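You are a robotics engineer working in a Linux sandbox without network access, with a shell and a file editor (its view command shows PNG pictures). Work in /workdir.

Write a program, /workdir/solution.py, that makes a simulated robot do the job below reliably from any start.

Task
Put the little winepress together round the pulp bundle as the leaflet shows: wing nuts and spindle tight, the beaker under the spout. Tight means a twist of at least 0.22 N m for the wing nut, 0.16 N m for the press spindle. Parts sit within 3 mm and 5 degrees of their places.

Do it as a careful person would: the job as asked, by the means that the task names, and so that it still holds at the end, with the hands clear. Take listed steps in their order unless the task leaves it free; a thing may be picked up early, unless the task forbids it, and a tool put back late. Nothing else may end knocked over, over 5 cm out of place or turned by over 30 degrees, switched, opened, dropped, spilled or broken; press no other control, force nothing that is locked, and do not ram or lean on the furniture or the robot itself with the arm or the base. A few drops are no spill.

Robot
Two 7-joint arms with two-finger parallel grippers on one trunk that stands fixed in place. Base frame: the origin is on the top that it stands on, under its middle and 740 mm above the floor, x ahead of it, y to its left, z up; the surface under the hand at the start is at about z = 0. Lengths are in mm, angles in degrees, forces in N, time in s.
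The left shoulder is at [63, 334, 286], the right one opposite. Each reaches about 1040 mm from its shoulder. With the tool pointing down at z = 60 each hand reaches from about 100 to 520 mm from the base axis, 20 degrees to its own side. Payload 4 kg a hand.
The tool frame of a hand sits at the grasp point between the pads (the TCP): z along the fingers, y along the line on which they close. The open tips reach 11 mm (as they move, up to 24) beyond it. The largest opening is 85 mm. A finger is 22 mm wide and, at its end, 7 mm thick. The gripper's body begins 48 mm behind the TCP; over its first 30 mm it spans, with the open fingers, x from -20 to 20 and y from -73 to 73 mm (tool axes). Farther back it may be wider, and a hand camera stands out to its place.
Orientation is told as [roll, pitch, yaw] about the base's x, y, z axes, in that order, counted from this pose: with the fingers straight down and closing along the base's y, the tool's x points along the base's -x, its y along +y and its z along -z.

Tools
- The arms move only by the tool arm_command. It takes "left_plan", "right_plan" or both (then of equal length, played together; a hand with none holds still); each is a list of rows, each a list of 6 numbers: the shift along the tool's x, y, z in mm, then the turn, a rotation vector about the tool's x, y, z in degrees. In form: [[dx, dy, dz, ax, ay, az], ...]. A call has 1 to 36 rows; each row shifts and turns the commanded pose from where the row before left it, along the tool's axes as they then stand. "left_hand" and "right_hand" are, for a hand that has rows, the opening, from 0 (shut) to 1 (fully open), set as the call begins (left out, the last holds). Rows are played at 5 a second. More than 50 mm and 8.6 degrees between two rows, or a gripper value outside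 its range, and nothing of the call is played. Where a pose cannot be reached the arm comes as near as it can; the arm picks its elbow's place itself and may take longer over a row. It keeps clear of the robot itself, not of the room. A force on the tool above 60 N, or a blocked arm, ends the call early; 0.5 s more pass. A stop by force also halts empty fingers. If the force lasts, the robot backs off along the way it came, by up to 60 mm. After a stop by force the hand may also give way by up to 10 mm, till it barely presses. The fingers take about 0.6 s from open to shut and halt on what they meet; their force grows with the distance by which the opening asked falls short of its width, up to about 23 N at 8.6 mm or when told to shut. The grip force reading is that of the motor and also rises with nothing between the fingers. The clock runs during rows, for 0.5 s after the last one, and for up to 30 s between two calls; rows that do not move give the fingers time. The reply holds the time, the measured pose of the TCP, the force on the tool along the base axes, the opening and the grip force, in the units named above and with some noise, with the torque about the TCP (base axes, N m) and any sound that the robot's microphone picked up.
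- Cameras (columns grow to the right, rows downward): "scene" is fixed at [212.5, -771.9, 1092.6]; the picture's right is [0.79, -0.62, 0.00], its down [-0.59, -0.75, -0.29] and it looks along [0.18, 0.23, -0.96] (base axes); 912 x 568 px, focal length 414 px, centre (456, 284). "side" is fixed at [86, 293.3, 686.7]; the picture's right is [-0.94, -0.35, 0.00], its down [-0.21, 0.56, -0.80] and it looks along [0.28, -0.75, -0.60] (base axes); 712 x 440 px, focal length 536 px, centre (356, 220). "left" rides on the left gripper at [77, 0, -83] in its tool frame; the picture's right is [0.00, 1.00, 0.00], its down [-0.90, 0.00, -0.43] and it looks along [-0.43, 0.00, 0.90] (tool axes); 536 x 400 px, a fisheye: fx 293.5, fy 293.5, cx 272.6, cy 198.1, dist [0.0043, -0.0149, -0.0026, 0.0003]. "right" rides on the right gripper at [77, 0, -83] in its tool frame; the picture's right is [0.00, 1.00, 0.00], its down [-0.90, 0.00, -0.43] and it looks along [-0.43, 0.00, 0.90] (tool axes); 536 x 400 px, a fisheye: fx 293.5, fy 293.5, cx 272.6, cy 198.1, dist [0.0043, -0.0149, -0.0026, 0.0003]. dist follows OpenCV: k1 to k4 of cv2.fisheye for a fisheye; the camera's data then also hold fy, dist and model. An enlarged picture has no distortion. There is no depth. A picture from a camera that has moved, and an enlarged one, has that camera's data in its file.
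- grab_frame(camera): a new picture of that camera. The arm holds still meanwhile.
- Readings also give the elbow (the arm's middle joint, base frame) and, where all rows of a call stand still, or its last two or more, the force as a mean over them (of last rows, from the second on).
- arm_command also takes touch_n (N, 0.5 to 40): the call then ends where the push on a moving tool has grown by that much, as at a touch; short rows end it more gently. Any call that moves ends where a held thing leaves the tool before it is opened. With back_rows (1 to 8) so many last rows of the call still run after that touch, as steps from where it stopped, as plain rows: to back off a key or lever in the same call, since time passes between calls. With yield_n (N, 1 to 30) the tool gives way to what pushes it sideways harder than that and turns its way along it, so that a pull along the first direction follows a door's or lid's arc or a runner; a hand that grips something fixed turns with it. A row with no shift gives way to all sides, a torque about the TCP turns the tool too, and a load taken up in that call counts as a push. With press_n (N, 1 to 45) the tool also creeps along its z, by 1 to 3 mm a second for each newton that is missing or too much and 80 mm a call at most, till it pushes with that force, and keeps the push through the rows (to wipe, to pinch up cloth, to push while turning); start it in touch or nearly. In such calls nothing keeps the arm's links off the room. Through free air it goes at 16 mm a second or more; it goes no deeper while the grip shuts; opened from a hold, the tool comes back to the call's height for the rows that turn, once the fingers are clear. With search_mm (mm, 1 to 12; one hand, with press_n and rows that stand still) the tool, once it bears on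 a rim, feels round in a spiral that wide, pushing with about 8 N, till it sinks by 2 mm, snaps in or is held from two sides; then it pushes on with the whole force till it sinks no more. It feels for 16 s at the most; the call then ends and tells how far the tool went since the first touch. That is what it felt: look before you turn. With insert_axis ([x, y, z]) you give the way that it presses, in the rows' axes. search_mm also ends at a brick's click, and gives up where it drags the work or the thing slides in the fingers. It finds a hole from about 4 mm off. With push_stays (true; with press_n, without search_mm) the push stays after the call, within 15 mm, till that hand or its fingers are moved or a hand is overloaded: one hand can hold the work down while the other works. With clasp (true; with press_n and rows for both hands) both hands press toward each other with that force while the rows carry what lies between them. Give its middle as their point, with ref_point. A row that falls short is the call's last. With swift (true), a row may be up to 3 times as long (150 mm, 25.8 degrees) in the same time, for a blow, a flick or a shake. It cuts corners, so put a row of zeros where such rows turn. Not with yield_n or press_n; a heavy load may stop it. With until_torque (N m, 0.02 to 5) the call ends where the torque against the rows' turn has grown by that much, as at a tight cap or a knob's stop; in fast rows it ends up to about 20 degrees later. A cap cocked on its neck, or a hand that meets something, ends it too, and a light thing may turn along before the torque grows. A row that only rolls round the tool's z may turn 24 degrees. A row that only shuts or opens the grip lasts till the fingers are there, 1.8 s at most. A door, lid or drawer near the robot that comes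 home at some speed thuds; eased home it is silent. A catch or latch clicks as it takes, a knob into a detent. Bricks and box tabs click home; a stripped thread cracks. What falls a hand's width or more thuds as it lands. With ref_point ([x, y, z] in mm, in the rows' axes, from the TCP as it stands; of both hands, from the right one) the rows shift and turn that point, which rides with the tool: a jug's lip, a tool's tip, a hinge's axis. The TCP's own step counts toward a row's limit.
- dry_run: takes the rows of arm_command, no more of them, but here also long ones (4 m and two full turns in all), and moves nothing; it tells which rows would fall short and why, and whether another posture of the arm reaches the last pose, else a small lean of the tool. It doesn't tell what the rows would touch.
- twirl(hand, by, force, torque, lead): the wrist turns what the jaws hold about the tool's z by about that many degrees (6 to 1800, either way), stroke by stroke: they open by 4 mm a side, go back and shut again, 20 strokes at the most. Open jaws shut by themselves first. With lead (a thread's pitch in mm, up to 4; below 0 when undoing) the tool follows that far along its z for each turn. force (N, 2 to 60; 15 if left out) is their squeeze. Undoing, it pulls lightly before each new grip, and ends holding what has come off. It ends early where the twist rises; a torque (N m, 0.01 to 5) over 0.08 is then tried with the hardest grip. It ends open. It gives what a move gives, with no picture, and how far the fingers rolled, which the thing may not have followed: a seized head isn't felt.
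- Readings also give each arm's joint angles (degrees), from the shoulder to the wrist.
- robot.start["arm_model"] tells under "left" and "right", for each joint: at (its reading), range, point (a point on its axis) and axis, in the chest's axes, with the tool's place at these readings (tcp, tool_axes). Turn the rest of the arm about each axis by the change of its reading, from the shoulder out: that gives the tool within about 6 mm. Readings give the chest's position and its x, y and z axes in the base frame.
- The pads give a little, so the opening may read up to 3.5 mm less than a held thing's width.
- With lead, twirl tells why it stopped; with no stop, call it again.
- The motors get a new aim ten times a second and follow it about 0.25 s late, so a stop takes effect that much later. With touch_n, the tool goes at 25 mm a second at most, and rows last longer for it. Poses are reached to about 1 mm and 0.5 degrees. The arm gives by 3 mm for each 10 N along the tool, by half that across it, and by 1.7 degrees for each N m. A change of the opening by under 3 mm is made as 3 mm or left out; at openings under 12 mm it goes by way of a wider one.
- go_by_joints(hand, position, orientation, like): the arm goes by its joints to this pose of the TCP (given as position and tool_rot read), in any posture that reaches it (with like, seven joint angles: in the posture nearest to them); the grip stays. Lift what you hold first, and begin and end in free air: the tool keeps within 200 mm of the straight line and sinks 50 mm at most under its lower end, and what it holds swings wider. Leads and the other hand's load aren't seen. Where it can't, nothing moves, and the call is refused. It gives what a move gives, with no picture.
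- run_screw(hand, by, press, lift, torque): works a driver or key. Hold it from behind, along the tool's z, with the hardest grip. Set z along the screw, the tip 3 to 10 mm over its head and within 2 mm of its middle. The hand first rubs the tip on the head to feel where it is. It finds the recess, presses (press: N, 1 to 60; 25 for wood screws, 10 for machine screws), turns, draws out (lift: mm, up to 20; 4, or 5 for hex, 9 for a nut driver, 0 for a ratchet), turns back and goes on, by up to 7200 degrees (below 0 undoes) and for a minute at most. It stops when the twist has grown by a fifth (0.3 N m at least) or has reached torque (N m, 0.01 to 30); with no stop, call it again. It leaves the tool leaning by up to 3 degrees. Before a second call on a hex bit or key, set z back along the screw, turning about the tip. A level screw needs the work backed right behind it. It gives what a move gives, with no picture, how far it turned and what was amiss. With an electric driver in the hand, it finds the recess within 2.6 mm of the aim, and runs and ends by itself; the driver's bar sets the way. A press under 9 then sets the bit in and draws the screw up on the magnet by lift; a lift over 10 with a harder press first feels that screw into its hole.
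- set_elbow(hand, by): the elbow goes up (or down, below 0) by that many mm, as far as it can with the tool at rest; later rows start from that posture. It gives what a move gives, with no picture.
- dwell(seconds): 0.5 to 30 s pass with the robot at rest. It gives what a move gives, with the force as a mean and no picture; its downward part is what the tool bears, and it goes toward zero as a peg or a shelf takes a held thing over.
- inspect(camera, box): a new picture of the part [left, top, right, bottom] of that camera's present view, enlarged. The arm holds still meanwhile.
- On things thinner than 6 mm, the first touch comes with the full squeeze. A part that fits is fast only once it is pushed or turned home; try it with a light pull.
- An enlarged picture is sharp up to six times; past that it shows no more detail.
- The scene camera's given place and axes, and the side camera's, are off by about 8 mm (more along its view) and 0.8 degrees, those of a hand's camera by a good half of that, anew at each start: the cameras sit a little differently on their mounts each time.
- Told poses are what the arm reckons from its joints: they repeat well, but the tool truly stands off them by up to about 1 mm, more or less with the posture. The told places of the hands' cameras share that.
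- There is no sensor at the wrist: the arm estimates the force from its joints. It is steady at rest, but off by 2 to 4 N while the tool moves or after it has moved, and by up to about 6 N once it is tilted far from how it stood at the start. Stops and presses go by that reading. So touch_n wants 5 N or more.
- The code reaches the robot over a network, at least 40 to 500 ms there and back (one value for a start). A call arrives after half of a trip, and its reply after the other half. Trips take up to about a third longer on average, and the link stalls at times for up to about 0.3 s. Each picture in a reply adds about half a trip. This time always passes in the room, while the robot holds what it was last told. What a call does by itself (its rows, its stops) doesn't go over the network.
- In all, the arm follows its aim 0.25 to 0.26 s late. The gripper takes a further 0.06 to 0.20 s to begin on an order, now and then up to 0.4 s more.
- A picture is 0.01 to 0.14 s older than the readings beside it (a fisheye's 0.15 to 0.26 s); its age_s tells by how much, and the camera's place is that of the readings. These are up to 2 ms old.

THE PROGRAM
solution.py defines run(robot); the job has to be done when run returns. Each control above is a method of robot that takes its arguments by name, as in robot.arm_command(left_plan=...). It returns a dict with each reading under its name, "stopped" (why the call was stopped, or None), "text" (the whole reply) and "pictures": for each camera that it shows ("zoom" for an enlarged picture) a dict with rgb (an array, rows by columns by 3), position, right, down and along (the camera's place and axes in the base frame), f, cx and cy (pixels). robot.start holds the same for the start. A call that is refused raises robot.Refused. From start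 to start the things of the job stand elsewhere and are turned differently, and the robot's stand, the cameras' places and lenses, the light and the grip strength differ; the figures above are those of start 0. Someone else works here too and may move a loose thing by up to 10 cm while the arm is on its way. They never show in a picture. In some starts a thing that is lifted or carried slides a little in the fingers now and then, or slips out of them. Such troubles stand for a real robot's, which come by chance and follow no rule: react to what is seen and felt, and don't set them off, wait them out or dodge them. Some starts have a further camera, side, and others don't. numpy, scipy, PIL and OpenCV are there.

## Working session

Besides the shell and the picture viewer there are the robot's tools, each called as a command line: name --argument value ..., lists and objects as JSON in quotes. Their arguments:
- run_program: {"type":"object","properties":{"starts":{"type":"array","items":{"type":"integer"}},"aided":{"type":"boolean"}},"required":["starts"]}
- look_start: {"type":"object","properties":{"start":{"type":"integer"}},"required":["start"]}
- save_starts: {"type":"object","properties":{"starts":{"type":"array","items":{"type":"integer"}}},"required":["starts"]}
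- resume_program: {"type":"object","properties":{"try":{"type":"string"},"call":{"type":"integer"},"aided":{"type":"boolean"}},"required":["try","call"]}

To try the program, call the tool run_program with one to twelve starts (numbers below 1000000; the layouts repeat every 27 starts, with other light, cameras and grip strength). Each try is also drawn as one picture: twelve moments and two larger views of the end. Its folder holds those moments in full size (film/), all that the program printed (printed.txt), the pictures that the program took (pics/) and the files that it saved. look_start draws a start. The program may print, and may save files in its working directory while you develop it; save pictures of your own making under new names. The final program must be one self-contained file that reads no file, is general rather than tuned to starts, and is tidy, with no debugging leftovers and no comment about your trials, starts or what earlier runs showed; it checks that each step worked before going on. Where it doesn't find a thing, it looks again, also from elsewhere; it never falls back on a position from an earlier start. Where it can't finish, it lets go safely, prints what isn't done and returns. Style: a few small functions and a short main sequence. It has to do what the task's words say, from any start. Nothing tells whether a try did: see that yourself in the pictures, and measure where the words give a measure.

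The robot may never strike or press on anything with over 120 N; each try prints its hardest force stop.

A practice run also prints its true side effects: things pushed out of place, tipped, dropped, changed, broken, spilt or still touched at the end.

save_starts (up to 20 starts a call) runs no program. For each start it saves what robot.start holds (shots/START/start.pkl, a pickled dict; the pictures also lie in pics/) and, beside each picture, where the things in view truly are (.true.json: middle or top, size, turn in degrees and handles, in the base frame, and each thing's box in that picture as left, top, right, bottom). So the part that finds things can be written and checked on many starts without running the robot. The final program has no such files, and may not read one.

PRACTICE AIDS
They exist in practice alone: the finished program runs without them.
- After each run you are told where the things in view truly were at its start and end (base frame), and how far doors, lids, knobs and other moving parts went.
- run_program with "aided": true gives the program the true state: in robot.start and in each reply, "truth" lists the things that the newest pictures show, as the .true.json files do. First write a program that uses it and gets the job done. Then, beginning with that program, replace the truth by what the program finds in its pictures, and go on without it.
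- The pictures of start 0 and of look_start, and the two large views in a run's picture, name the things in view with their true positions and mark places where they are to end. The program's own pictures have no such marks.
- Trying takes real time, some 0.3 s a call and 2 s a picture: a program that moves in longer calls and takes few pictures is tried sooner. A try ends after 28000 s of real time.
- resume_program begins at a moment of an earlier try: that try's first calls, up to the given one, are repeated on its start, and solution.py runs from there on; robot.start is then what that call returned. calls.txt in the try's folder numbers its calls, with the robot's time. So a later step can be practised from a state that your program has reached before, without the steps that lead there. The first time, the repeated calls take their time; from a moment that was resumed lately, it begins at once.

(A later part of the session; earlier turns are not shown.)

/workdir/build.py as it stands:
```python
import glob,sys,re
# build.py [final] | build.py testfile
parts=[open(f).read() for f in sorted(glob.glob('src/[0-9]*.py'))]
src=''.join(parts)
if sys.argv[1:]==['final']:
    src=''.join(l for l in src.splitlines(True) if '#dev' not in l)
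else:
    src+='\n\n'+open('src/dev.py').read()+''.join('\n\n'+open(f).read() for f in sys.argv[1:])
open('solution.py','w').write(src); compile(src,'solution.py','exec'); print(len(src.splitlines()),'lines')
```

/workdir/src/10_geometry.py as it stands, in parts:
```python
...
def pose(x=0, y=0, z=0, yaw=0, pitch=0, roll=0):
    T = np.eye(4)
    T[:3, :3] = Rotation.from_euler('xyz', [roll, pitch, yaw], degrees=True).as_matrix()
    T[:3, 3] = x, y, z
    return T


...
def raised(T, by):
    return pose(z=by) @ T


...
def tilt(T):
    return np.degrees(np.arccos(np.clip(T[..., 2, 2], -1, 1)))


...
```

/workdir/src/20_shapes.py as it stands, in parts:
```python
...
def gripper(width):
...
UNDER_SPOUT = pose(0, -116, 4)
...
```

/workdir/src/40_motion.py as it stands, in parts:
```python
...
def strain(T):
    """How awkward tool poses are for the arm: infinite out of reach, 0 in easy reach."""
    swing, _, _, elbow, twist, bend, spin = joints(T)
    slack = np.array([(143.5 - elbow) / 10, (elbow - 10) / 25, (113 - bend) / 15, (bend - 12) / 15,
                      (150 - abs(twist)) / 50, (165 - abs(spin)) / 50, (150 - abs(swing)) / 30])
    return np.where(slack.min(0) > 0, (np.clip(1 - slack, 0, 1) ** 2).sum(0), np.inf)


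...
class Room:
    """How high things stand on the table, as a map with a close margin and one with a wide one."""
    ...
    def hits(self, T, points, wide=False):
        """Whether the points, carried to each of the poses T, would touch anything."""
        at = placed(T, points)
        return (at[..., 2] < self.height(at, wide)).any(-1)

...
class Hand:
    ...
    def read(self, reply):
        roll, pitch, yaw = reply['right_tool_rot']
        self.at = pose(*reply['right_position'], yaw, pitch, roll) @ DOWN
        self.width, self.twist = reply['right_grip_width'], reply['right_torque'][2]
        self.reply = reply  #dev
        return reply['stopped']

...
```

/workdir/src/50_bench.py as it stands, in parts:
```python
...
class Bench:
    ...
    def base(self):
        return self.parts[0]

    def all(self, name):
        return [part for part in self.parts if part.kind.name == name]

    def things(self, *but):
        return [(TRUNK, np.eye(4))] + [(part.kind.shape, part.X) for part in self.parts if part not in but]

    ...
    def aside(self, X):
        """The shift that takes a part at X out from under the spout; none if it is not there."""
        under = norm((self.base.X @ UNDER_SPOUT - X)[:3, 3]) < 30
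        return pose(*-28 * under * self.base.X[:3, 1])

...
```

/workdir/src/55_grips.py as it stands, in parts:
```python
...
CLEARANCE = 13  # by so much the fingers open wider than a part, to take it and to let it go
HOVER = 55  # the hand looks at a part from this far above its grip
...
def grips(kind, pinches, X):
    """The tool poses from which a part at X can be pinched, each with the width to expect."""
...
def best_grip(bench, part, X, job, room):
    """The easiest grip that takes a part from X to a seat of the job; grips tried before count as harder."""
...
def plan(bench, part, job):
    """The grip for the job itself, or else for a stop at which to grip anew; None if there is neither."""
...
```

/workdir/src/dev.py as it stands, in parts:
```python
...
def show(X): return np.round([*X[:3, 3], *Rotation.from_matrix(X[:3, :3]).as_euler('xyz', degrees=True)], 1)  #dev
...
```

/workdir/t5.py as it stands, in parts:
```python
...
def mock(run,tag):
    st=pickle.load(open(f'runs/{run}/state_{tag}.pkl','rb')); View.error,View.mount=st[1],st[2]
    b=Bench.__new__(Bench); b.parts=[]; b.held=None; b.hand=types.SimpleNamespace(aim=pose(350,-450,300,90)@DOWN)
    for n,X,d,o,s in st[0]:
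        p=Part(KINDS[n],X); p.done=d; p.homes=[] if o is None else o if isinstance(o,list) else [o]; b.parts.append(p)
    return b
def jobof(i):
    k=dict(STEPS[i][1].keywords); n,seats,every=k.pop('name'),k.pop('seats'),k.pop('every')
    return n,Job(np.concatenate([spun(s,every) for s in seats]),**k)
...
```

```bash
cd /workdir; cat src/50_bench.py src/60_work.py; cat src/dev.py
```

```text
# ---------------------------------------------------------------- looking and travelling

def lookouts(again):
    """High poses from which the hand camera sees the whole table; other ones for a second look."""
    stand = pose(400, 0, 350, 270, 15) if again else pose(380, 0, 400, 90, 15)
    return [pose(*SHOULDER[:2], yaw=swing) @ stand @ DOWN for swing in range(-88 if again else -75, 76, 27)]


class Bench:
    """The hand, and what is known of the things on the table."""

    def __init__(self, robot):
        self.robot, self.hand = robot, Hand(robot)
        self.lens = robot.start['pictures']['right']
        View.mount, View.error = inv(self.hand.at) @ camera_pose(self.lens), np.eye(4)
        self.parts = []
        self.held = self.hold = self.pinched = None  # the part in the fingers, its pose there and their opening

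    @property
    def base(self):
        return self.parts[0]

    def all(self, name):
        return [part for part in self.parts if part.kind.name == name]

    def things(self, *but):
        return [(TRUNK, np.eye(4))] + [(part.kind.shape, part.X) for part in self.parts if part not in but]

    def near(self, X, reach, *but):
        """The things that may hide something at X."""
        return [(shape, Y) for shape, Y in self.things(*but)[1:]
                if norm(placed(Y, shape.skin)[:, :2] - X[:2, 3], axis=1).min() < reach]

    def look(self, points=None):
        """A new picture: enlarged round the points, if they take up a small part of it."""
        size = np.array(self.lens['rgb'].shape[1::-1])
        uv = to_pixels(self.lens, placed(inv(self.hand.at @ View.mount), points)) if points is not None else [0 * size, size]
        low, high = np.clip([np.min(uv, 0) - 20, np.max(uv, 0) + 20], 0, size)
        half = max(50, *(high - low) / 2)
        if half > 180:
            reply = self.robot.grab_frame(camera='right')
        else:
            middle = np.clip((low + high) / 2, half, size - half)
            reply = self.robot.inspect(camera='right', box=[int(n) for n in (*middle - half, *middle + half)])
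        load = [(self.held.kind.shape, self.hold)] if self.held and points is None else []
        return View(next(iter(reply['pictures'].values())), self.hand.width, load)

    def travel(self, goal, width=None):
        """Take the hand and what it holds to goal, clear of all things."""
        hand, room = self.hand, Room(self.things(self.held))
        points = np.vstack([gripper(round(w)).skin for w in (hand.width, width or hand.width)]
                           + ([placed(self.hold, self.held.kind.shape.skin)] if self.held else []))
        for attempt in range(2):
            cost, path = min(((room.cost(path, points), path) for path in routes(hand.aim, goal)), key=lambda way: way[0])
            log('  travel', show(goal @ DOWN), 'cost', cost, len(path), 'top', path[:, 2, 3].max().round())  #dev
            if cost < np.inf and hand.can_follow(path):
                stopped = hand.play([*path[1:], goal], width)
                if stopped:
                    raise Failed(stopped)
                if norm(gap(hand.at, goal)) < 4:
                    return
            if not attempt:
                self.unfold(goal)
        raise Failed('the arm has no way there')

    def aside(self, X):
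        """The shift that takes a part at X out from under the spout; none if it is not there."""
        under = norm((self.base.X @ UNDER_SPOUT - X)[:3, 3]) < 30
        return pose(*-28 * under * self.base.X[:3, 1])

    def check_grip(self):
        """Make sure that the held part is still between the fingers."""
        if self.hand.width < self.pinched * 0.4:
            part, self.held = self.held, None
            part.X = self.hand.at @ self.hold
            self.search(part)
            raise Failed(f'the {part.kind.name} has slipped out')

    def let_go(self, part, width):
        """Open the fingers to that width and draw them back from a part."""
        if self.held:
            part.X, self.held = self.hand.at @ self.hold, None
        self.hand.grip(width)
        self.hand.play(through(way_out(self.hand.aim, self.aside(part.X), 15, HOVER), 20))

    def unfold(self, goal):
        """Rise, and take an easy posture high above goal."""
        self.hand.move(raised(self.hand.aim, max(0, 380 - self.hand.aim[2, 3])))
        self.hand.go_by_joints(from_polar(overhead(to_polar(goal), 400, 0)))

    def park_left(self):
        """Take the left arm out of the way."""
        x, y, z = self.robot.start['left_position']
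        corners = [T @ DOWN for T in (pose(x, y, z), pose(460, y, 420), pose(380, 330, 450, 30), pose(150, 680, 450, 100))]
        path = np.concatenate([corners[:1], through(corners, 45)])
        self.robot.arm_command(left_plan=gap(path[:-1], path[1:]).tolist())

    def overview(self, again=False):
        """Wide pictures of the whole table."""
        views = []
        for T in lookouts(again)[::1 if bearing(self.hand.aim[:3, 3] - SHOULDER) < 0 else -1]:
            self.travel(T, None if self.held else 85)
            views.append(self.look())
        return views

    def find(self, name, chart, last=None):
        """The pose at which a chart best shows a further part of that kind, or None; it was last seen at last."""
        kind, found = KINDS[name], [(0.06, None)]
        guesses = chart.matches(kind, Room(self.things()), 4)
        if name == 'spindle':
            guesses += [block.X @ place for block in self.all('block') for place in IN_BLOCK]
        for X in guesses:
            others, points = self.near(X, 150), placed(X, kind.shape.skin[::5])
            views = sorted(chart.views, key=lambda view: norm(view.camera[:3, 3] - X[:3, 3]) / 500
                           - view.shows(points, others).mean())
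            if name == 'base':
                X, quality = fit(PRESS, X, views[:1], (6, 6, 5, 0.7, 0.7, 3))
            else:
                X, quality = kind.fit(X, views[:3], others, 3)
            if all(norm(part.centre - kind.centre(X)) > 18 for part in self.all(name)):
                away = 0 if last is None else norm((X - last)[:2, 3])
                found.append((quality * chart.likeness(kind, X) / (1 + (away / 400) ** 2), X))
                log('  candidate', name, show(X), round(quality, 2), round(found[-1][0], 2))  #dev
        self.found = found  #dev
        return max(found, key=lambda match: match[0])[1]

    def discover(self, names, views, last=None):
        """Find a further part of each of those kinds; what the views do not show is looked for from elsewhere."""
        chart = Chart(views, self.things())
        for name in names:
            X = self.find(name, chart, last)
            if X is None:
                X = self.find(name, Chart(self.overview(again=True), self.things()), last)
            if X is None:
                raise Failed(f'the {name} is not to be seen')
            log('found', name, show(X))  #dev
            yield X

    def survey(self):
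        """Find the press, the parts and what is in the way, and calibrate the camera."""
        self.park_left()
        self.hand.go_by_joints(lookouts(False)[1])
        views = self.overview()
        for names in (('base', 'leaflet'),
                      ('rack', 'block', 'beam', 'hoop', 'follower', 'bundle', 'beaker', 'spindle', 'nut', 'nut')):
            for name, X in zip(names, self.discover(names, views)):
                self.parts.append(Part(KINDS[name], X))
            if 'base' in names:
                self.calibrate(self.base)
        self.parts += [Part(KINDS['stave'], self.all('rack')[0].X @ pocket) for pocket in POCKETS]

    def search(self, part):
        """Find a part that is not where it was thought to be. What is fitted to the base goes with it."""
        log('SEARCH', part.kind.name)  #dev
        views, known = self.overview(), self.parts
        group = [other for other in known if other is part or part is self.base and other.done]
        self.parts = [other for other in known if other not in group and other is not self.held]
        try:
            shift = next(self.discover([part.kind.name], views, part.X)) @ inv(part.X)
        finally:
            self.parts = known
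        for other in group:
            other.X = shift @ other.X

    def locate(self, part, view, reach=4, slack=None):
        """Put the pose of a part right by a close view; returns whether it is there."""
        kind, others = part.kind, self.near(part.X, 150, part)
        fits = (kind.fit(part.X, [view], others, *doubt) for doubt in ((reach, slack), (9, 2), (4, 10)))
        X, quality = narrowest(fits, 1.3 * kind.match)
        log('locate', part.kind.name, round(quality, 2), show(X), 'moved', gap(part.X, X)); keep(view, part.kind.shape, X, self.near(part.X, 150, part))  #dev
        if quality > kind.match:
            part.X = X
        return quality > kind.match

    def check_hold(self, view):
        """Put right how the held part sits in the fingers; returns whether it shows there."""
        kind, pivot = self.held.kind, view.tool @ pose(z=15)
        fits = (fit(kind.shape, view.tool @ self.hold, [view], (slide, 0.7, slide, skew, swing, skew), (), pivot)
                for slide, swing, skew in ((2.5, 3, 1), (6, 8, 1), (5, 18, 9)))
        X, quality = narrowest(fits, 1.5 * kind.match)
        log('hold', kind.name, round(quality, 2), 'moved', gap(pivot, X @ inv(view.tool @ self.hold) @ pivot)); keep(view, kind.shape, X, ())  #dev
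        if quality > kind.match:
            self.hold = inv(view.tool) @ X
        return quality > kind.match

    def check_press(self, view, *loose):
        """Put right where the press stands, with all that is fitted to it; returns whether it is there."""
        base, fitted = self.base, [part for part in self.parts if part.done and part not in loose]
        group = Group([(part.kind.shape, inv(base.X) @ part.X) for part in fitted])
        others = [(part.kind.shape, part.X) for part in loose]
        others += [(self.held.kind.shape, view.tool @ self.hold)] if self.held else []
        fits = (fit(group, base.X, [view], (far, far, 0, 0, 0, turn), others) for far, turn in ((1.5, 0.3), (6, 2)))
        X, quality = narrowest(fits, 1.6 * base.kind.match)
        log('press', round(quality, 2), 'moved', gap(base.X, X)); keep(view, group, X, others)  #dev
        if quality > base.kind.match:
            shift = X @ inv(base.X)
            for part in fitted:
                part.X = shift @ part.X
        return quality > base.kind.match

    def calibrate(self, base):
        """Look at the press from several sides, to learn its place and how the camera sits."""
        views, swing = [], bearing(base.X[:3, 3] - SHOULDER)
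        for yaw, height in ((35, 330), (95, 190), (155, 330), (215, 190), (275, 330)):
            T = pose(*base.X[:2, 3], height, swing + yaw) @ pose(-30, 0, 0, 0, 10) @ DOWN
            if strain(T) < 1.5:
                self.travel(T)
                views.append(self.look(placed(base.X, np.vstack([circle(95, 70), circle(30, 4, 0, -116)]))))
        fingers = finger_faces(self.hand.grip(20))
        close_up = self.look(placed(self.hand.at, fingers.marks[:, :3]))
        base.X, base.done = calibrate(views, base.X, close_up, fingers), True


# ---------------------------------------------------------------- picking and placing

def approach(bench, part, job):
    """Hover over a part until two looks agree on its place. Returns the grip for it."""
    hand, kind, grip, looks = bench.hand, part.kind, None, 0
    for _ in range(8):
        if not looks:
            grip = plan(bench, part, job)
            if grip is None:
                bench.search(part)
                raise Failed(f'the {kind.name} lies where it cannot be gripped')
            part.tried.append(grip.T)
            bench.travel(bench.aside(part.X) @ raised(grip.T, HOVER), 85)
        before, seen = part.centre, bench.locate(part, bench.look(part.skin))
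        shift = norm(part.centre[:2] - before[:2])
        looks = looks + 1 if seen and shift < 10 else 0
        if not seen:
            bench.search(part)
        if looks:
            poses = [T for T, width in grips(kind, kind.pinches + kind.weak, part.X) if width == grip.width]
            grip = grip._replace(T=min(poses, key=lambda T: norm(gap(grip.T, T)), default=grip.T))
            hand.move(hand.toward(bench.aside(part.X) @ raised(grip.T, HOVER)), wait=2)
        if looks > 1 and shift < 2.5:
            return grip
    raise Failed(f'the {kind.name} does not show clearly')


def pick(bench, part, grip):
    """From its hover, take hold of a part, lift it, and see that it has come along as it should."""
    hand, aside = bench.hand, bench.aside(part.X)
    hand.grip(grip.width + CLEARANCE)
    hand.play(through(way_out(inv(aside) @ raised(hand.aim, -HOVER), aside, 15, HOVER)[::-1], 10), touch_n=10)
    if hand.at[2, 3] > grip.T[2, 3] + 5 or abs(hand.grip(0) - grip.width) > 4:
        bench.let_go(part, grip.width + CLEARANCE)
        raise Failed(f'the fingers missed the {part.kind.name}')
    bench.held, bench.hold, bench.pinched = part, inv(hand.at) @ part.X, hand.width
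    part.homes += [part.X] * (part.X[2, 3] < 20)
    slowly = through(way_out(hand.aim, aside, 4, 20), 5)
    hand.play([*slowly, *line(slowly[-1], raised(slowly[-1], max(30, np.ptp(part.skin[:, 2]) - 8)), 20)])
    bench.check_grip()
    if not bench.check_hold(bench.look(placed(hand.at @ bench.hold, part.kind.shape.skin))):
        raise Failed(f'the {part.kind.name} is not held as it should be')


def lower(hand, end, job, aside):
    """Bring the hand down to end, feeling for the way in if need be. Returns whether it has got there."""
    T = hand.toward(end)
    corners = way_out(T, aside, 4, job.rise)[:0:-1]
    hand.move(corners[0], wait=1)
    hand.play(through([*corners, raised(T, -5 - job.drop)], 10), touch_n=8)
    log('put', 'short by', gap(end, hand.at), round(hand.at[2, 3] - end[2, 3], 1))  #dev
    if hand.at[2, 3] > end[2, 3] + job.depth and not aside[:2, 3].any():
        hand.feel()
        log('put', 'short by', gap(end, hand.at), round(hand.at[2, 3] - end[2, 3], 1))  #dev
    if hand.at[2, 3] < end[2, 3] + job.depth and norm((hand.at - end)[:2, 3]) < 8:
        return True
    hand.play(through([hand.aim, aside @ raised(T, hand.aim[2, 3] - T[2, 3] + 2), corners[0]], 15))
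    return False


def put(bench, job, seat):
    """Lower the held part onto a seat of a job and let go."""
    def goal():
        return job.frame(bench) @ seat

    hand, part, skin, aside = bench.hand, bench.held, bench.held.kind.shape.skin, bench.aside(goal())
    bench.travel(aside @ raised(goal(), job.drop + job.rise) @ inv(bench.hold))
    for _ in range(2):
        bench.check_grip()
        view = bench.look(np.vstack([placed(hand.at @ bench.hold, skin), placed(goal(), skin)]))
        if not (bench.check_hold(view) or job.on_table):
            raise Failed(f'the {part.kind.name} has slid in the fingers')
        if not (job.on_table or bench.check_press(view) or bench.check_press(bench.look())):
            bench.search(bench.base)
            raise Failed('the press does not show where it stood')
        if lower(hand, raised(goal(), job.drop) @ inv(bench.hold), job, aside):
            bench.let_go(part, bench.pinched + CLEARANCE)
            part.X = goal()
            return
    raise Failed(f'the {part.kind.name} does not go into its place')


def set_aside(bench):
    """Put the held part down, back where it came from if that can be done."""
    hand, part = bench.hand, bench.held
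    room = Room(bench.things(part))
    for stop in (Job(part.homes[-1:], 35, 10, on_table=True), *stops(bench, part, room)):
        with suppress(Failed):
            if bench.held:
                bench.check_grip()
                cost, seat = easiest_seat(bench, stop, bench.hold, bench.pinched, room)
                if cost < np.inf:
                    put(bench, stop, seat)
    if bench.held:
        hand.move(raised(hand.aim, 20 - hand.aim[2, 3]), 20, touch_n=6)
        bench.let_go(part, bench.pinched + CLEARANCE)


def sits(bench, part, seat, within, reach=2):
    """Whether a part is seen upright on its seat on the press, no more than within to the side."""
    bench.hand.grip(85)
    view = bench.look(np.vstack([part.skin, placed(bench.base.X, circle(70, 70))]))
    if not bench.locate(part, view, reach, 1.5):
        return False
    bench.check_press(view, part)
    shift = part.centre - part.kind.centre(bench.base.X @ seat)
    log('offset', part.kind.name, shift, round(tilt(part.X), 1))  #dev
    return norm(shift[:2]) < within and abs(shift[2]) < 4 and tilt(part.X) < 5


def install(bench, part, job):
    """Bring a part to one of the seats of a job and see that it sits there."""
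    trouble, within = Failed(f'the {part.kind.name} cannot be brought upright'), job.within
    for _ in range(10):
        try:
            grip = approach(bench, part, job)
            pick(bench, part, grip)
            put(bench, grip.job, grip.seat)
            if grip.job is job:
                if sits(bench, part, grip.seat, within):
                    part.done, part.seat = True, grip.seat
                    return
                within = min(3, within + 0.5)
                raise Failed(f'the {part.kind.name} sits badly')
            part.tried.clear()
        except Failed as error:
            log('TROUBLE', error)  #dev
            trouble = error
            if bench.held:
                set_aside(bench)
    raise trouble


def fit_all(bench, name, seats, every, **way):
    """Put each part of a kind on a seat of its own, turned by any multiple of every."""
    for part in sorted(bench.all(name), key=lambda part: norm(part.X[:2, 3] - SHOULDER[:2])):
        taken = [inv(bench.base.X) @ other.X for other in bench.all(name) if other.done]
        free = [seat for seat in seats if all(norm((seat - X)[:2, 3]) > 15 for X in taken)]
        install(bench, part, Job(np.concatenate([spun(seat, every) for seat in free]), **way))
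        state(bench, name + str(len(taken)))  #dev


# ---------------------------------------------------------------- tightening

TIGHT = 0.4  # N m; more than is asked, since the twist is read only roughly


def straddle(bench, part, tips, hub, wide):
    """Bring the open fingers down beside the hub of a nut or the spindle, their tips at that height."""
    def over_hub():
        return spun(pose(*part.X[:2, 3], tips + finger_reach(hub), bearing(part.X[:3, 0])), 180) @ DOWN

    hand = bench.hand
    bench.travel(raised(min(over_hub(), key=lambda T: abs(joints(T)[6] - 15)), HOVER), 85)
    if not bench.locate(part, bench.look(part.skin), 3, 1):
        raise Failed(f'the {part.kind.name} does not show on the press')
    T = min(over_hub(), key=lambda T: norm(gap(hand.aim, T)))
    hand.move(hand.toward(raised(T, HOVER)), wait=2, width=wide)
    if hand.move(raised(hand.aim, -HOVER), 10, touch_n=10) and hand.at[2, 3] > T[2, 3] + 3:
        bench.let_go(part, wide)
        raise Failed(f'the fingers do not get round the {part.kind.name}')


def screw_down(hand, hub, wide, pitch, travel):
    """Turn what is between the fingers, half a turn at a time. Returns whether it has come tight."""
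    idle, height = [hand.twist], hand.aim[2, 3]
    for stroke in range(22):
        if abs(hand.grip(0) - hub) > 5:
            return False
        turn, nearly = joints(hand.aim)[6] + 90, (stroke + 2.5) * pitch / 2 > travel
        stopped = hand.roll(turn, 7 if nearly else 12, pitch * turn / 360, until_torque=0.35)
        log('stroke', stroke, round(turn), hand.twist, bool(stopped))  #dev
        for _ in range(14 if stopped else 0):
            hand.roll(3.5, 2)
            log('prove', round(hand.twist - np.median(idle), 2), hand.width)  #dev
            if hand.twist - np.median(idle) > TIGHT:
                return True
        back = 180 if joints(hand.aim)[6] < -30 else 0
        hand.roll(-back, 18, hand.aim[2, 3] - height, wait=3, width=wide)
        idle.append(hand.twist)
    return False


def tighten(bench, name, tips, hub, pitch, travel):
    """Screw each part of a kind down by travel, until it is tight, and see that it has gone down."""
    for part in bench.all(name):
        wide, seat = 2 * part.kind.shape.skin[:, 0].max() + 14, inv(bench.base.X) @ part.X
        seat = pose(*seat[:2, 3], part.seat[2, 3] - travel)
        for _ in range(3):
            straddle(bench, part, tips, hub, wide)
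            tight = screw_down(bench.hand, hub, wide, pitch, travel)
            part.X = pose(*(bench.base.X @ seat)[:3, 3], bearing(bench.hand.at[:3, 0]) + 25 * tight)
            bench.let_go(part, wide)
            if sits(bench, part, seat, 4, reach=4) and tight:
                break
        else:
            raise Failed(f'the {name} does not come tight')
        state(bench, 'tight' + name + str(bench.all(name).index(part)))  #dev


# ---------------------------------------------------------------- the job

def withdraw(bench):
    """Put down what the hand still holds, and take the hand clear."""
    if bench.held:
        set_aside(bench)
    with suppress(Failed):
        bench.travel(min(lookouts(False), key=lambda T: norm(gap(bench.hand.aim, T))), 85)


STEPS = (
    ('finding the parts', Bench.survey),
    ('bundle', partial(fit_all, name='bundle', seats=[pose(z=78.5)], every=15, rise=50, depth=10, within=1.5)),
    ('staves', partial(fit_all, name='stave', seats=SLOTS, every=180, rise=105, depth=12)),
    ('hoop', partial(fit_all, name='hoop', seats=[pose(z=136)], every=15, rise=38, depth=4, within=2, drop=6.5)),
    ('follower', partial(fit_all, name='follower', seats=[pose(z=114)], every=15, rise=60, depth=12, within=2)),
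    ('crossbeam', partial(fit_all, name='beam', seats=[pose(z=172)], every=180, rise=45, depth=12)),
    ('wing nuts', partial(fit_all, name='nut', seats=STUDS, every=15, rise=25, depth=2.5)),
    ('tightening the wing nuts', partial(tighten, name='nut', tips=193, hub=18.5, pitch=1.25, travel=7.5)),
    ('spindle', partial(fit_all, name='spindle', seats=[pose(z=169)], every=15, rise=45, depth=10)),
    ('tightening the spindle', partial(tighten, name='spindle', tips=203, hub=21, pitch=1.75, travel=10.5)),
    ('beaker', partial(fit_all, name='beaker', seats=[UNDER_SPOUT], every=15, rise=70, depth=6, within=2.5)),
)


def run(robot):
    _LOG[0] = None; _KEEP.clear()  #dev
    bench = Bench(robot)
    for number, (_, action) in enumerate(STEPS):
        try:
            action(bench)
            if number == 0: state(bench, 'survey')  #dev
        except (Failed, robot.Refused) as error:
            log('GAVE UP', error)  #dev
            print(f'Stopped: {error}. Not done:', ', '.join(name for name, _ in STEPS[number:]))
            break
    else:
        print('The winepress is together.')
    withdraw(bench)
import pickle, time, os  #dev
np.set_printoptions(precision=1, suppress=True, linewidth=220)  #dev
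_LOG = [None]; _KEEP = []  #dev
def log(*a):  #dev
    if _LOG[0] is None: _LOG[0] = open('log.txt', 'w')  #dev
    print(*a, file=_LOG[0], flush=True)  #dev
def show(X): return np.round([*X[:3, 3], *Rotation.from_matrix(X[:3, :3]).as_euler('xyz', degrees=True)], 1)  #dev
def trace(h, n, o):  #dev
    l = h.reply; extra = [x for x in l['text'].split('\n') if not x.startswith(('time', 'left_', 'right_', 'chest', 'right joints', 'left joints'))]  #dev
    log('   t', l['time'], n, o or '', show(h.at @ DOWN), 'err', gap(h.aim, h.at), 'F', l['right_force'], 'Tz', l['right_torque'][2], 'w', l['right_grip_width'], 'J', [round(j) for j in l['right_joint angles']], ' | '.join(extra)[:160])  #dev
def keep(view, shape, X, others):  #dev
    im = view.lens['rgb'][:, :, ::-1].copy()  #dev
    for u in view.pixels(X, view.edges(shape, X, others)[0]): cv2.circle(im, tuple(int(round(c * 16)) for c in u), 10, (0, 255, 0), -1, cv2.LINE_AA, 4)  #dev
    _KEEP.append(1); cv2.imwrite(f'fit{len(_KEEP):03d}.jpg', im); log('     -> fit%03d' % len(_KEEP))  #dev
def state(b, tag):  #dev
    pickle.dump(([(p.kind.name, p.X, p.done, p.homes, p.seat) for p in b.parts], View.error, View.mount, []), open(f'state_{tag}.pkl', 'wb')); log('STATE', tag, 't', b.hand.reply['time'])  #dev
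```

```bash
cd /workdir; python3 build.py; cat > t6.py <<'E'
exec(open('t5.py').read().split("if __name__")[0])
import cProfile,pstats
b=mock('026_start39','beam0'); n,job=jobof(6)
pr=cProfile.Profile(); pr.enable()
for p in b.all(n):
    t=time.time(); g=plan(b,p,job); print(n,g is not None and g.job is job, round(time.time()-t,1),flush=True)
pr.disable(); pstats.Stats(pr).sort_stats('cumtime').print_stats(14)
print(len(gripper(85).skin),len(gripper(20).skin))
E
timeout 500 python3 t6.py 2>&1 | cut -c1-150 | tail -32
```

```text
1370 lines
nut False 1.1
nut False 1.0
         451038 function calls (451032 primitive calls) in 2.071 seconds

   Ordered by: cumulative time
   List reduced from 254 to 14 due to restriction <14>

   ncalls  tottime  percall  cumtime  percall filename:lineno(function)
        2    0.001    0.001    2.070    1.035 <string>:1099(plan)
      148    0.011    0.000    1.966    0.013 <string>:1060(best_grip)
      246    0.049    0.000    1.693    0.007 <string>:1040(effort)
      148    0.008    0.000    1.364    0.009 <string>:1052(easiest_seat)
     2040    0.073    0.000    1.336    0.001 <string>:682(hits)
     2040    0.568    0.000    0.899    0.000 <string>:677(height)
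     2176    0.346    0.000    0.351    0.000 <string>:51(placed)
     3676    0.003    0.000    0.250    0.000 {method 'clip' of 'numpy.ndarray' objects}
      640    0.050    0.000    0.205    0.000 <string>:582(joints)
      492    0.017    0.000    0.170    0.000 <string>:602(strain)
     6604    0.117    0.000    0.163    0.000 <string>:27(pose)


1140 1132
```

```bash
cd /workdir; sed -i 's/print(run\[-2:\],.*/print(run[-2:]," | ".join(out),flush=True)/' t5.py; timeout 240 python3 t5.py 2>&1 | cut -c1-220
```

```text
(no output)
```

```bash
cd /workdir; cat > t6.py <<'E'
exec(open('t5.py').read().split("if __name__")[0])
import cProfile,pstats,signal
def h(*a): raise KeyboardInterrupt
signal.signal(signal.SIGALRM,h)
for i,tag in ((8,'tightnut1'),(10,'tightspindle0')):
  b=mock('026_start39',tag); n,job=jobof(i)
  pr=cProfile.Profile(); pr.enable(); signal.alarm(40)
  try:
    for p in b.all(n):
      t=time.time(); g=plan(b,p,job); print(n,g is not None and g.job is job, round(time.time()-t,1),flush=True)
  except KeyboardInterrupt: print('timeout',n)
  signal.alarm(0)
  pr.disable(); pstats.Stats(pr).sort_stats('cumtime').print_stats(7)
E
timeout 500 python3 t6.py 2>&1 | cut -c1-120 | grep -v '^$' | tail -32
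```

```text
spindle False 2.9
         1727962 function calls (1727956 primitive calls) in 2.936 seconds
   Ordered by: cumulative time
   List reduced from 256 to 7 due to restriction <7>
   ncalls  tottime  percall  cumtime  percall filename:lineno(function)
        1    0.002    0.002    2.936    2.936 <string>:1099(plan)
       63    0.016    0.000    2.902    0.046 <string>:1060(best_grip)
     1172    0.025    0.000    2.129    0.002 <string>:1052(easiest_seat)
     1235    0.148    0.000    2.117    0.002 <string>:1040(effort)
     5204    0.046    0.000    1.061    0.000 <string>:682(hits)
     3642    0.188    0.000    0.884    0.000 <string>:582(joints)
     5204    0.474    0.000    0.746    0.000 <string>:677(height)
timeout beaker
         12956905 function calls in 40.000 seconds
   Ordered by: cumulative time
   List reduced from 217 to 7 due to restriction <7>
   ncalls  tottime  percall  cumtime  percall filename:lineno(function)
        1    0.003    0.003   40.000   40.000 <string>:1099(plan)
       12    0.172    0.014   39.938    3.328 <string>:1060(best_grip)
     9784    0.339    0.000   35.089    0.004 <string>:1052(easiest_seat)
     9807    1.478    0.000   32.642    0.003 <string>:1040(effort)
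    39755    0.985    0.000   23.640    0.001 <string>:682(hits)
    39755   10.374    0.000   16.400    0.000 <string>:677(height)
    29397    1.903    0.000    8.132    0.000 <string>:582(joints)
```

```bash
cd /workdir; cat > t6.py <<'E'
exec(open('t5.py').read().split("if __name__")[0])
for d in sorted(glob.glob('runs/026_start*')):
  if not os.path.exists(f'{d}/state_tightspindle0.pkl'): continue
  b=mock(d[5:],'tightspindle0'); n,job=jobof(10); p=b.all(n)[0]; room=Room(b.things(p))
  t=time.time(); g=best_grip(b,p,p.X,job,room)
  print(d[-2:],show(b.base.X)[[0,1,5]],show(p.X)[:2],round(g.cost,2),g.width,round(time.time()-t,1), None if g.T is None else round(180-tilt(g.T)),flush=True)
E
timeout 500 python3 t6.py 2>&1 | cut -c1-160; grep -h "^grip beaker" runs/026_start*/log.txt | cut -c1-120
```

```text
39 [ 359.5 -469.8  -88. ] [ 380.1 -740.1] inf None 3.1 None
40 [ 439.9 -394.   -89.5] [ 179.5 -403.5] inf None 0.5 None
42 [ 412.8 -523.8  -89.7] [ 169.8 -427.6] 2.11 48 0.3 25
43 [ 382.1 -290.5  -89.5] [ 165.7 -343.7] inf None 0.2 None
45 [ 403.4 -528.4 -100.3] [ 141.8 -466.8] inf None 0.7 None
46 [ 392.3 -513.7  -90.2] [ 170.2 -661.1] 3.24 48 1.3 15
47 [ 402.7 -524.4  -84.2] [ 122.4 -444.7] 1.44 48 0.2 30
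48 [ 373.2 -496.9  -88.3] [ 115.5 -443.8] 2.16 6.5 0.4 30
49 [ 334.6 -520.9  -92.5] [ 552.4 -637.6] 1.74 6.5 2.6 25
grip beaker direct 1.4 [ 359.1 -748.8   52.     0.   -15.   105. ] 3
grip beaker direct 1.32 [ 360.4 -745.8   53.1   -0.   -15.   105. ] 3
grip beaker direct 1.33 [ 360.4 -745.8   53.1   -0.   -15.   105. ] 3
grip beaker direct 1.31 [ 360.9 -746.9   53.5   -0.   -15.   105. ] 3
grip beaker direct 1.08 [ 168.1 -424.1   51.9    0.   -30.   135. ] 3
grip beaker direct 0.98 [ 168.3 -420.7   52.9    0.   -30.   135. ] 3
grip beaker direct 0.97 [ 230.  -418.3  117.1   -0.   -30.   108.8] 3
grip beaker direct 1.13 [ 170.4 -452.3   52.    -0.   -30.   150. ] 3
grip beaker direct 0.97 [ 170.8 -449.2   52.9   -0.   -30.   150. ] 3
grip beaker direct 2.03 [ 172.6 -430.3   47.3    0.   -25.   135. ] 48
grip beaker direct 1.9 [ 171.1 -428.4   48.2    0.   -25.   135. ] 48
grip beaker direct 2.95 [ 182.7 -327.1   52.5    0.   -30.   150. ] 3
grip beaker direct 2.95 [ 178.8 -327.4   52.2    0.   -30.   150. ] 3
grip beaker direct 1.69 [ 153.9 -486.9   51.8    0.   -30.  -165. ] 3
grip beaker direct 1.89 [ 135.2 -488.5   53.     0.   -25.   150. ] 3
grip beaker direct 1.62 [ 152.7 -487.3   53.1    0.   -30.  -165. ] 3
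grip beaker direct 1.89 [ 135.4 -488.8   53.2    0.   -25.   150. ] 3
grip beaker direct 1.62 [ 152.8 -487.1   53.4    0.   -30.  -165. ] 3
grip beaker direct 1.89 [ 134.9 -489.    52.9    0.   -25.   150. ] 3
grip beaker direct 1.63 [ 152.5 -486.9   53.1    0.   -30.  -165. ] 3
grip beaker direct 1.89 [ 135.6 -489.    53.     0.   -25.   150. ] 3
grip beaker direct 1.16 [ 147.1 -489.8   53.1    0.   -30.   180. ] 3
grip beaker direct 1.84 [ 134.8 -489.2   53.     0.   -25.   150. ] 3
grip beaker direct 1.63 [ 152.5 -487.3   53.3    0.   -30.  -165. ] 3
grip beaker direct 1.89 [ 135.4 -488.7   53.4    0.   -25.   150. ] 3
grip beaker direct 1.16 [ 147.1 -489.9   53.4    0.   -30.   180. ] 3
grip beaker direct 1.85 [ 134.8 -489.2   53.4    0.   -25.   150. ] 3
grip beaker direct 1.16 [ 147.3 -489.5   53.3    0.   -30.   180. ] 3
grip beaker direct 1.49 [ 154.1 -486.8   53.1    0.   -30.  -165. ] 3
grip beaker direct 1.44 [ 154.2 -486.5   53.2    0.   -30.  -165. ] 3
grip beaker stop inf None None
grip beaker stop inf None None
grip beaker stop inf None None
grip beaker stop inf None None
grip beaker direct 3.09 [ 170.9 -663.6   47.4    0.   -15.   105. ] 48
grip beaker direct 2.93 [ 170.5 -662.6   47.4    0.   -10.    15. ] 48
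grip beaker direct 2.6 [ 170.7 -662.5   47.7    0.   -10.    15. ] 48
grip beaker direct 1.45 [ 124.7 -449.1   48.     0.   -30.   120. ] 48
grip beaker direct 1.31 [ 126.7 -449.6   48.9   -0.   -30.   120. ] 48
grip beaker direct 2.15 [ 104.1 -464.2   52.4    0.   -30.   135. ] 3
grip beaker direct 2.04 [ 103.1 -464.9   52.6    0.   -30.   135. ] 3
grip beaker stop inf None None
grip beaker stop inf None None
grip beaker stop inf None None
grip beaker stop inf None None
grip beaker stop inf None None
grip beaker stop inf None None
grip beaker stop inf None None
grip beaker direct 1.37 [ 534.4 -651.5   52.3    0.   -15.   120. ] 3
grip beaker direct 1.31 [ 532.6 -648.    53.5    0.   -15.   120. ] 3
grip beaker direct 1.31 [ 532.6 -648.    53.5    0.   -15.   120. ] 3
grip beaker direct 1.3 [ 533.  -648.    53.4   -0.   -15.   120. ] 3
grip beaker direct 1.31 [ 532.6 -648.    53.5    0.   -15.   120. ] 3
grip beaker direct 1.3 [ 533.7 -648.4   53.4    0.   -15.   120. ] 3
grip beaker direct 1.31 [ 532.6 -648.    53.5    0.   -15.   120. ] 3
grip beaker direct 1.29 [ 534.6 -649.2   53.6   -0.   -15.   120. ] 3
```

```bash
cd /workdir; cat > t6.py <<'E'
exec(open('t5.py').read().split("if __name__")[0])
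def parts(T,room,width,aside,rise):
    ok=np.isfinite(strain(T))&np.isfinite(strain(aside@raised(T,rise)))&(tilt(T)>=112)
    points=np.vstack([gripper(round(w)).skin for w in (width,width+CLEARANCE)])
    tips,body=points[points[:,2]>-12],points[points[:,2]<=-12]
    return np.array([ok,~room.hits(raised(T,8),tips),~room.hits(raised(T,-3),body),~room.hits(aside@raised(T,HOVER-3),gripper(85).skin)])
for d in sorted(glob.glob('runs/026_start*')):
  if not os.path.exists(f'{d}/state_tightspindle0.pkl'): continue
  b=mock(d[5:],'tightspindle0'); n,job=jobof(10); p=b.all(n)[0]; room=Room(b.things(p))
  G=b.base.X@UNDER_SPOUT
  s=d[-2:]
  for w in (48,6.5):
    T=np.array([T for T,ww in grips(p.kind,p.kind.pinches,G) if ww==w]); r=parts(T,room,w,b.aside(G),70)
    s+=f' | w{w} n{len(T)} {np.cumprod(r,0).sum(1)} '
    for k in (40,55): s+=str((r[:3].all(0)&~room.hits(pose(*-k*b.base.X[:3,1])@raised(T,HOVER-3),gripper(85).skin)).sum())+' '
    T=np.array([T for T,ww in grips(p.kind,p.kind.pinches,p.X) if ww==w]); r=parts(T,room,w,np.eye(4),55)
    s+=f'take {np.cumprod(r,0).sum(1)}'
  print(s,flush=True)
E
timeout 500 python3 t6.py 2>&1 | cut -c1-200
```

```text
39 | w48 n456 [152  24   0   0] 0 0 take [385 385 355 355] | w6.5 n624 [251   0   0   0] 0 0 take [551 551 524 524]
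40 | w48 n456 [228  23   0   0] 0 0 take [55 55 51 51] | w6.5 n624 [366   0   0   0] 0 0 take [43 43 43 43]
42 | w48 n456 [279  46   7   7] 7 7 take [57 57 54 54] | w6.5 n624 [428  16   4   4] 4 4 take [47 47 47 47]
43 | w48 n456 [107  13   0   0] 0 0 take [36 36 17 15] | w6.5 n624 [161   0   0   0] 0 0 take [14 14  6  6]
45 | w48 n456 [254  29   0   0] 0 0 take [64 64 63 63] | w6.5 n624 [402  10   0   0] 0 0 take [58 58 58 58]
46 | w48 n456 [250  36   2   2] 2 2 take [319 319 314 314] | w6.5 n624 [393  13   3   3] 3 3 take [484 484 484 484]
47 | w48 n456 [282  60  16  16] 16 16 take [48 48 48 48] | w6.5 n624 [432  15   9   9] 9 9 take [28 28 28 28]
48 | w48 n456 [216  32   0   0] 0 0 take [47 47 44 44] | w6.5 n624 [336  12   6   6] 6 6 take [27 27 27 27]
49 | w48 n456 [168  27   0   0] 0 0 take [361 361 305 305] | w6.5 n624 [281   9   2   2] 2 2 take [549 549 498 498]
```

```bash
cd /workdir; grep -n "def effort" -A16 src_026/5*.py | cut -c1-170; grep -n "def let_go" -A10 src_026/5*.py | cut -c1-170; grep -n "let_go\|effort(" src_026/*.py | cut -c1-190; grep -n "beaker'" -A2 src_026/35*.py | cut -c1-170
```

```text
src_026/55_grips.py:24:def effort(T, room, width, opening, rise):
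src_026/55_grips.py-25-    """How awkward it is to work at tool poses T and to rise from there; infinite where it can't be done."""
src_026/55_grips.py-26-    cost = strain(T) + 0.5 * strain(raised(T, rise)) + ((180 - tilt(T)) / 45) ** 2
src_026/55_grips.py-27-    cost[tilt(T) < 112] = np.inf
src_026/55_grips.py-28-    points, fine = np.vstack([gripper(round(w)).skin for w in (width, width + opening)]), np.isfinite(cost)
src_026/55_grips.py-29-    tips, body = points[points[:, 2] > -12], points[points[:, 2] <= -12]
src_026/55_grips.py-30-    barred = room.hits(raised(T[fine], 8), tips) | room.hits(raised(T[fine], -3), body)
src_026/55_grips.py-31-    cost[fine] += np.where(barred, np.inf, room.hits(T[fine], body[body[:, 2] < -45], wide=True))
src_026/55_grips.py-32-    return cost
src_026/55_grips.py-33-
src_026/55_grips.py-34-
src_026/55_grips.py-35-def best_grip(kind, pinches, X, goals, rise, room, start):
src_026/55_grips.py-36-    """The easiest grip on a part at X that lets it be put at one of the goals: cost, tool pose and width."""
src_026/55_grips.py-37-    options, best = list(grips(kind, pinches, X)), (np.inf, None, None)
src_026/55_grips.py-38-    for width in dict.fromkeys(width for _, width in options):
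src_026/55_grips.py-39-        T = np.array([T for T, w in options if w == width])
src_026/55_grips.py-40-        cost = effort(T, room, width, CLEARANCE, HOVER) + norm(gap(start, T)[:, 3:], axis=1) / 300
src_026/50_bench.py:76:    def let_go(self, width):
src_026/50_bench.py-77-        """Open the fingers to that width and draw them up."""
src_026/50_bench.py-78-        if self.held:
src_026/50_bench.py-79-            self.held.X, self.held = self.hand.at @ self.hold, None
src_026/50_bench.py-80-        self.hand.grip(min(width, 85))
src_026/50_bench.py-81-        self.hand.move(raised(self.hand.aim, HOVER), 20)
src_026/50_bench.py-82-
src_026/50_bench.py-83-    def unfold(self, goal):
src_026/50_bench.py-84-        """Rise, and take an easy posture high above goal."""
src_026/50_bench.py-85-        self.hand.move(raised(self.hand.aim, max(0, 380 - self.hand.aim[2, 3])))
src_026/50_bench.py-86-        self.hand.go_by_joints(from_polar(overhead(to_polar(goal), 400, 0)))
src_026/50_bench.py:76:    def let_go(self, width):
src_026/55_grips.py:24:def effort(T, room, width, opening, rise):
src_026/55_grips.py:40:        cost = effort(T, room, width, CLEARANCE, HOVER) + norm(gap(start, T)[:, 3:], axis=1) / 300
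src_026/55_grips.py:51:    return effort(ends, room, width, RELEASE, rise) + abs(joints(ends)[6] - joints(T)[6]) / 300
src_026/60_work.py:92:    bench.let_go(width + CLEARANCE)
src_026/60_work.py:131:            bench.let_go(bench.pinched + RELEASE)
src_026/60_work.py:147:        bench.let_go(bench.pinched + RELEASE)
src_026/60_work.py:209:        bench.let_go(wide)
src_026/60_work.py:242:            bench.let_go(wide)
73:    Kind('beaker', BEAKER, 0.26, ((60, 55), (0.08, 0.1), (-0.42, 0.25)), circle(22, 34, corners=12), 0,
74-         all_round(pose(z=30), 48, 6, 45) + all_round(pose(0, 22.7, 32), 3, 6, 30, over=360)),
75-    Kind('spindle', SPINDLE, 0.22, (ANY, (0.11, 0.12), (-0.95, 0.25)), box((-22, -11, 0, 11, 22), (0,), (60,)), 180,
```

```bash
cd /workdir; for s in 39 43 48; do echo == $s; awk '/STATE tightspindle0/{f=1} f' runs/026_start$s/log.txt | grep -v "fit[0-9]\|candidate" | tail -16 | cut -c1-175; done
```

```text
== 39
press 0.45 moved [ 2.1 -0.8 -0.   0.  -0.  -0.5]
   t 1333.2 2  [ 195.3 -482.2  128.1    2.3  -15.1   90.9] err [ 0.2 -0.2 -0.2 -0.   0.1 -0.2] F [0.5, 0.2, -1.7] Tz -0.12 w 6.7 J [-53, 15, 6, 133, -10, 47, -23] 
   t 1338.3 11 {'touch_n': 8} [ 223.8 -480.7   57.7    2.3  -15.1   90.9] err [-1.5 -0.5 -4.6 -0.   0.1 -0.2] F [0.9, 0.0, 0.1] Tz 0.26 w 6.7 J [-52, 28, 1, 135, -14, 32, -23]
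put short by [ 0.5 -1.1 -0.2  0.1  0.3 -0.2] 0.0
   t 1339.4 1 {'right_hand': 0.22} [ 223.7 -480.8   57.7    2.3  -15.1   90.9] err [-0.2 -0.6  0.1 -0.   0.1 -0.2] F [0.6, -0.1, -0.1] Tz 0.24 w 18.9 J [-52, 28, 1, 135, -14, 
   t 1340.7 3  [ 223.1 -481.1  113.3    2.2  -15.    90.9] err [-0.1 -0.  -0.6  0.1  0.2 -0.2] F [0.8, -1.3, -1.9] Tz -0.02 w 18.9 J [-50, 18, 3, 132, -11, 44, -26] 
   t 1342.2 1 {'right_hand': 1.0} [ 222.5 -480.8  112.6    2.2  -15.1   90.9] err [-0.2  0.6  0.2  0.1  0.1 -0.2] F [-1.1, -1.3, -2.0] Tz 0.03 w 84.8 J [-51, 19, 3, 132, -11, 
locate beaker 0.53 [ 243.6 -475.8    4.2   -0.5    0.5  -13.6] moved [ 1.1 -0.8 -0.1 -0.5  0.5 -0. ]
press 0.33 moved [-1.2  0.9  0.  -0.  -0.   0.3]
offset beaker [ 0.2 -1.4 -0.1] 0.7
STATE beaker0 t 1342.2
  travel [ 314.3 -612.4  400.     0.    15.    42. ] cost inf 10 top 400.0
   t 1345.0 6  [ 223.6 -480.7  380.2    2.1  -14.9   90.9] err [-0.4 -0.6 -0.1  0.2  0.3 -0.2] F [0.8, -0.8, -0.6] Tz 0.01 w 85.1 J [-47, -3, 6, 98, -7, 98, -37] 
   t 1348.6 0 joints [ 314.  -612.5  400.     0.2   -0.    41.9] err [ 0.3  0.1  0.  -0.2 -0.   0.1] F [1.2, 0.5, -0.9] Tz -0.03 w 85.1 J [-48, 9, 1, 79, 0, 92, -90] 
  travel [ 314.3 -612.4  400.     0.    15.    42. ] cost 4 4 top 400.0
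   t 1350.4 4 {'right_hand': 1.0} [ 314.2 -613.   400.     0.    14.8   42. ] err [ 0.4 -0.4  0.1  0.  -0.2 -0. ] F [1.3, -1.7, 0.4] Tz -0.04 w 85.1 J [-38, 10, -2, 80, 15, 93
== 43
  travel [ 215.  -284.9  125.1   -0.6  -30.3  -89.4] cost 23 23 top 160.0
   t 1260.0 23  [ 214.3 -285.2  125.2   -0.8  -30.3  -89.2] err [-0.3 -0.7 -0.   0.1  0.  -0.2] F [-0.1, -2.1, -0.4] Tz 0.05 w 6.7 J [0, 54, -85, 137, 48, 86, -34] 
hold beaker 0.42 moved [-3.8 -1.3  2.7 -0.5 -0.9  0.5]
press 0.38 moved [ 3.9  2.1  0.  -0.  -0.   0.1]
   t 1261.7 2  [ 218.8 -284.5  126.2   -1.3  -29.6  -89. ] err [-0.3 -0.7 -0.6  0.2 -0.1  0.1] F [1.1, -3.6, 1.4] Tz 0.06 w 6.7 J [-2, 55, -86, 137, 48, 87, -33] 
   t 1266.6 11 {'touch_n': 8} [ 246.8 -284.1   56.4   -1.2  -29.6  -89. ] err [-2.8 -0.8 -5.1  0.1 -0.1  0.1] F [-1.0, -1.3, 2.2] Tz 0.24 w 6.7 J [0, 64, -74, 137, 63, 84, -35
put short by [-0.1  0.2 -0.8 -0.  -0.1  0.2] 0.8
   t 1267.7 1 {'right_hand': 0.22} [ 246.8 -284.1   56.3   -1.2  -29.6  -89. ] err [ 0.1 -0.7  0.1  0.1 -0.1  0.1] F [-1.3, -1.8, 1.0] Tz 0.25 w 18.7 J [0, 64, -74, 137, 63, 8
   t 1269.0 3  [ 246.6 -284.6  112.    -1.1  -29.3  -88.9] err [-0.7 -0.9 -0.3 -0.1  0.2 -0. ] F [-1.5, -0.7, 1.4] Tz 0.11 w 18.7 J [-4, 57, -83, 135, 53, 87, -28] 
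   t 1270.4 1 {'right_hand': 1.0} [ 246.6 -284.5  111.6   -1.1  -29.5  -88.9] err [-0.4 -0.9  0.  -0.1 -0.  -0. ] F [-2.8, -0.6, 0.8] Tz 0.13 w 84.7 J [-4, 57, -82, 135, 53, 8
locate beaker 0.48 [ 268.1 -294.1    2.7    0.7   -0.4  120.6] moved [ 1.4 -0.7  0.1  0.7 -0.4  0. ]
press 0.34 moved [-0.9 -0.8  0.  -0.   0.  -0.4]
offset beaker [ 1.  -0.1  0.1] 0.8
STATE beaker0 t 1270.4
  travel [ 378.7 -123.   400.     0.    15.   123. ] cost 38 29 top 400.0
   t 1277.9 29 {'right_hand': 1.0} [ 378.1 -122.9  400.1   -0.1   14.7  122.9] err [-0.4  0.4 -0.2  0.1 -0.3  0.1] F [-0.6, -0.7, 0.8] Tz 0.23 w 85.2 J [0, 19, -63, 79, 30, 99
== 48
TROUBLE the beaker lies where it cannot be gripped
grip beaker stop inf None None
TROUBLE the beaker lies where it cannot be gripped
grip beaker stop inf None None
TROUBLE the beaker lies where it cannot be gripped
grip beaker stop inf None None
TROUBLE the beaker lies where it cannot be gripped
grip beaker stop inf None None
TROUBLE the beaker lies where it cannot be gripped
grip beaker stop inf None None
TROUBLE the beaker lies where it cannot be gripped
grip beaker stop inf None None
TROUBLE the beaker lies where it cannot be gripped
GAVE UP the beaker lies where it cannot be gripped
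  travel [ 314.3 -612.4  400.     0.    15.    42. ] cost 20 17 top 400.0
   t 1118.1 17 {'right_hand': 1.0} [ 315.1 -612.7  400.3    0.2   15.    42.3] err [-0.3 -0.8 -0.4 -0.1 -0.  -0.3] F [-0.8, 1.0, -1.4] Tz -0.11 w 84.6 J [-81, 21, -66, 78, 32,
```

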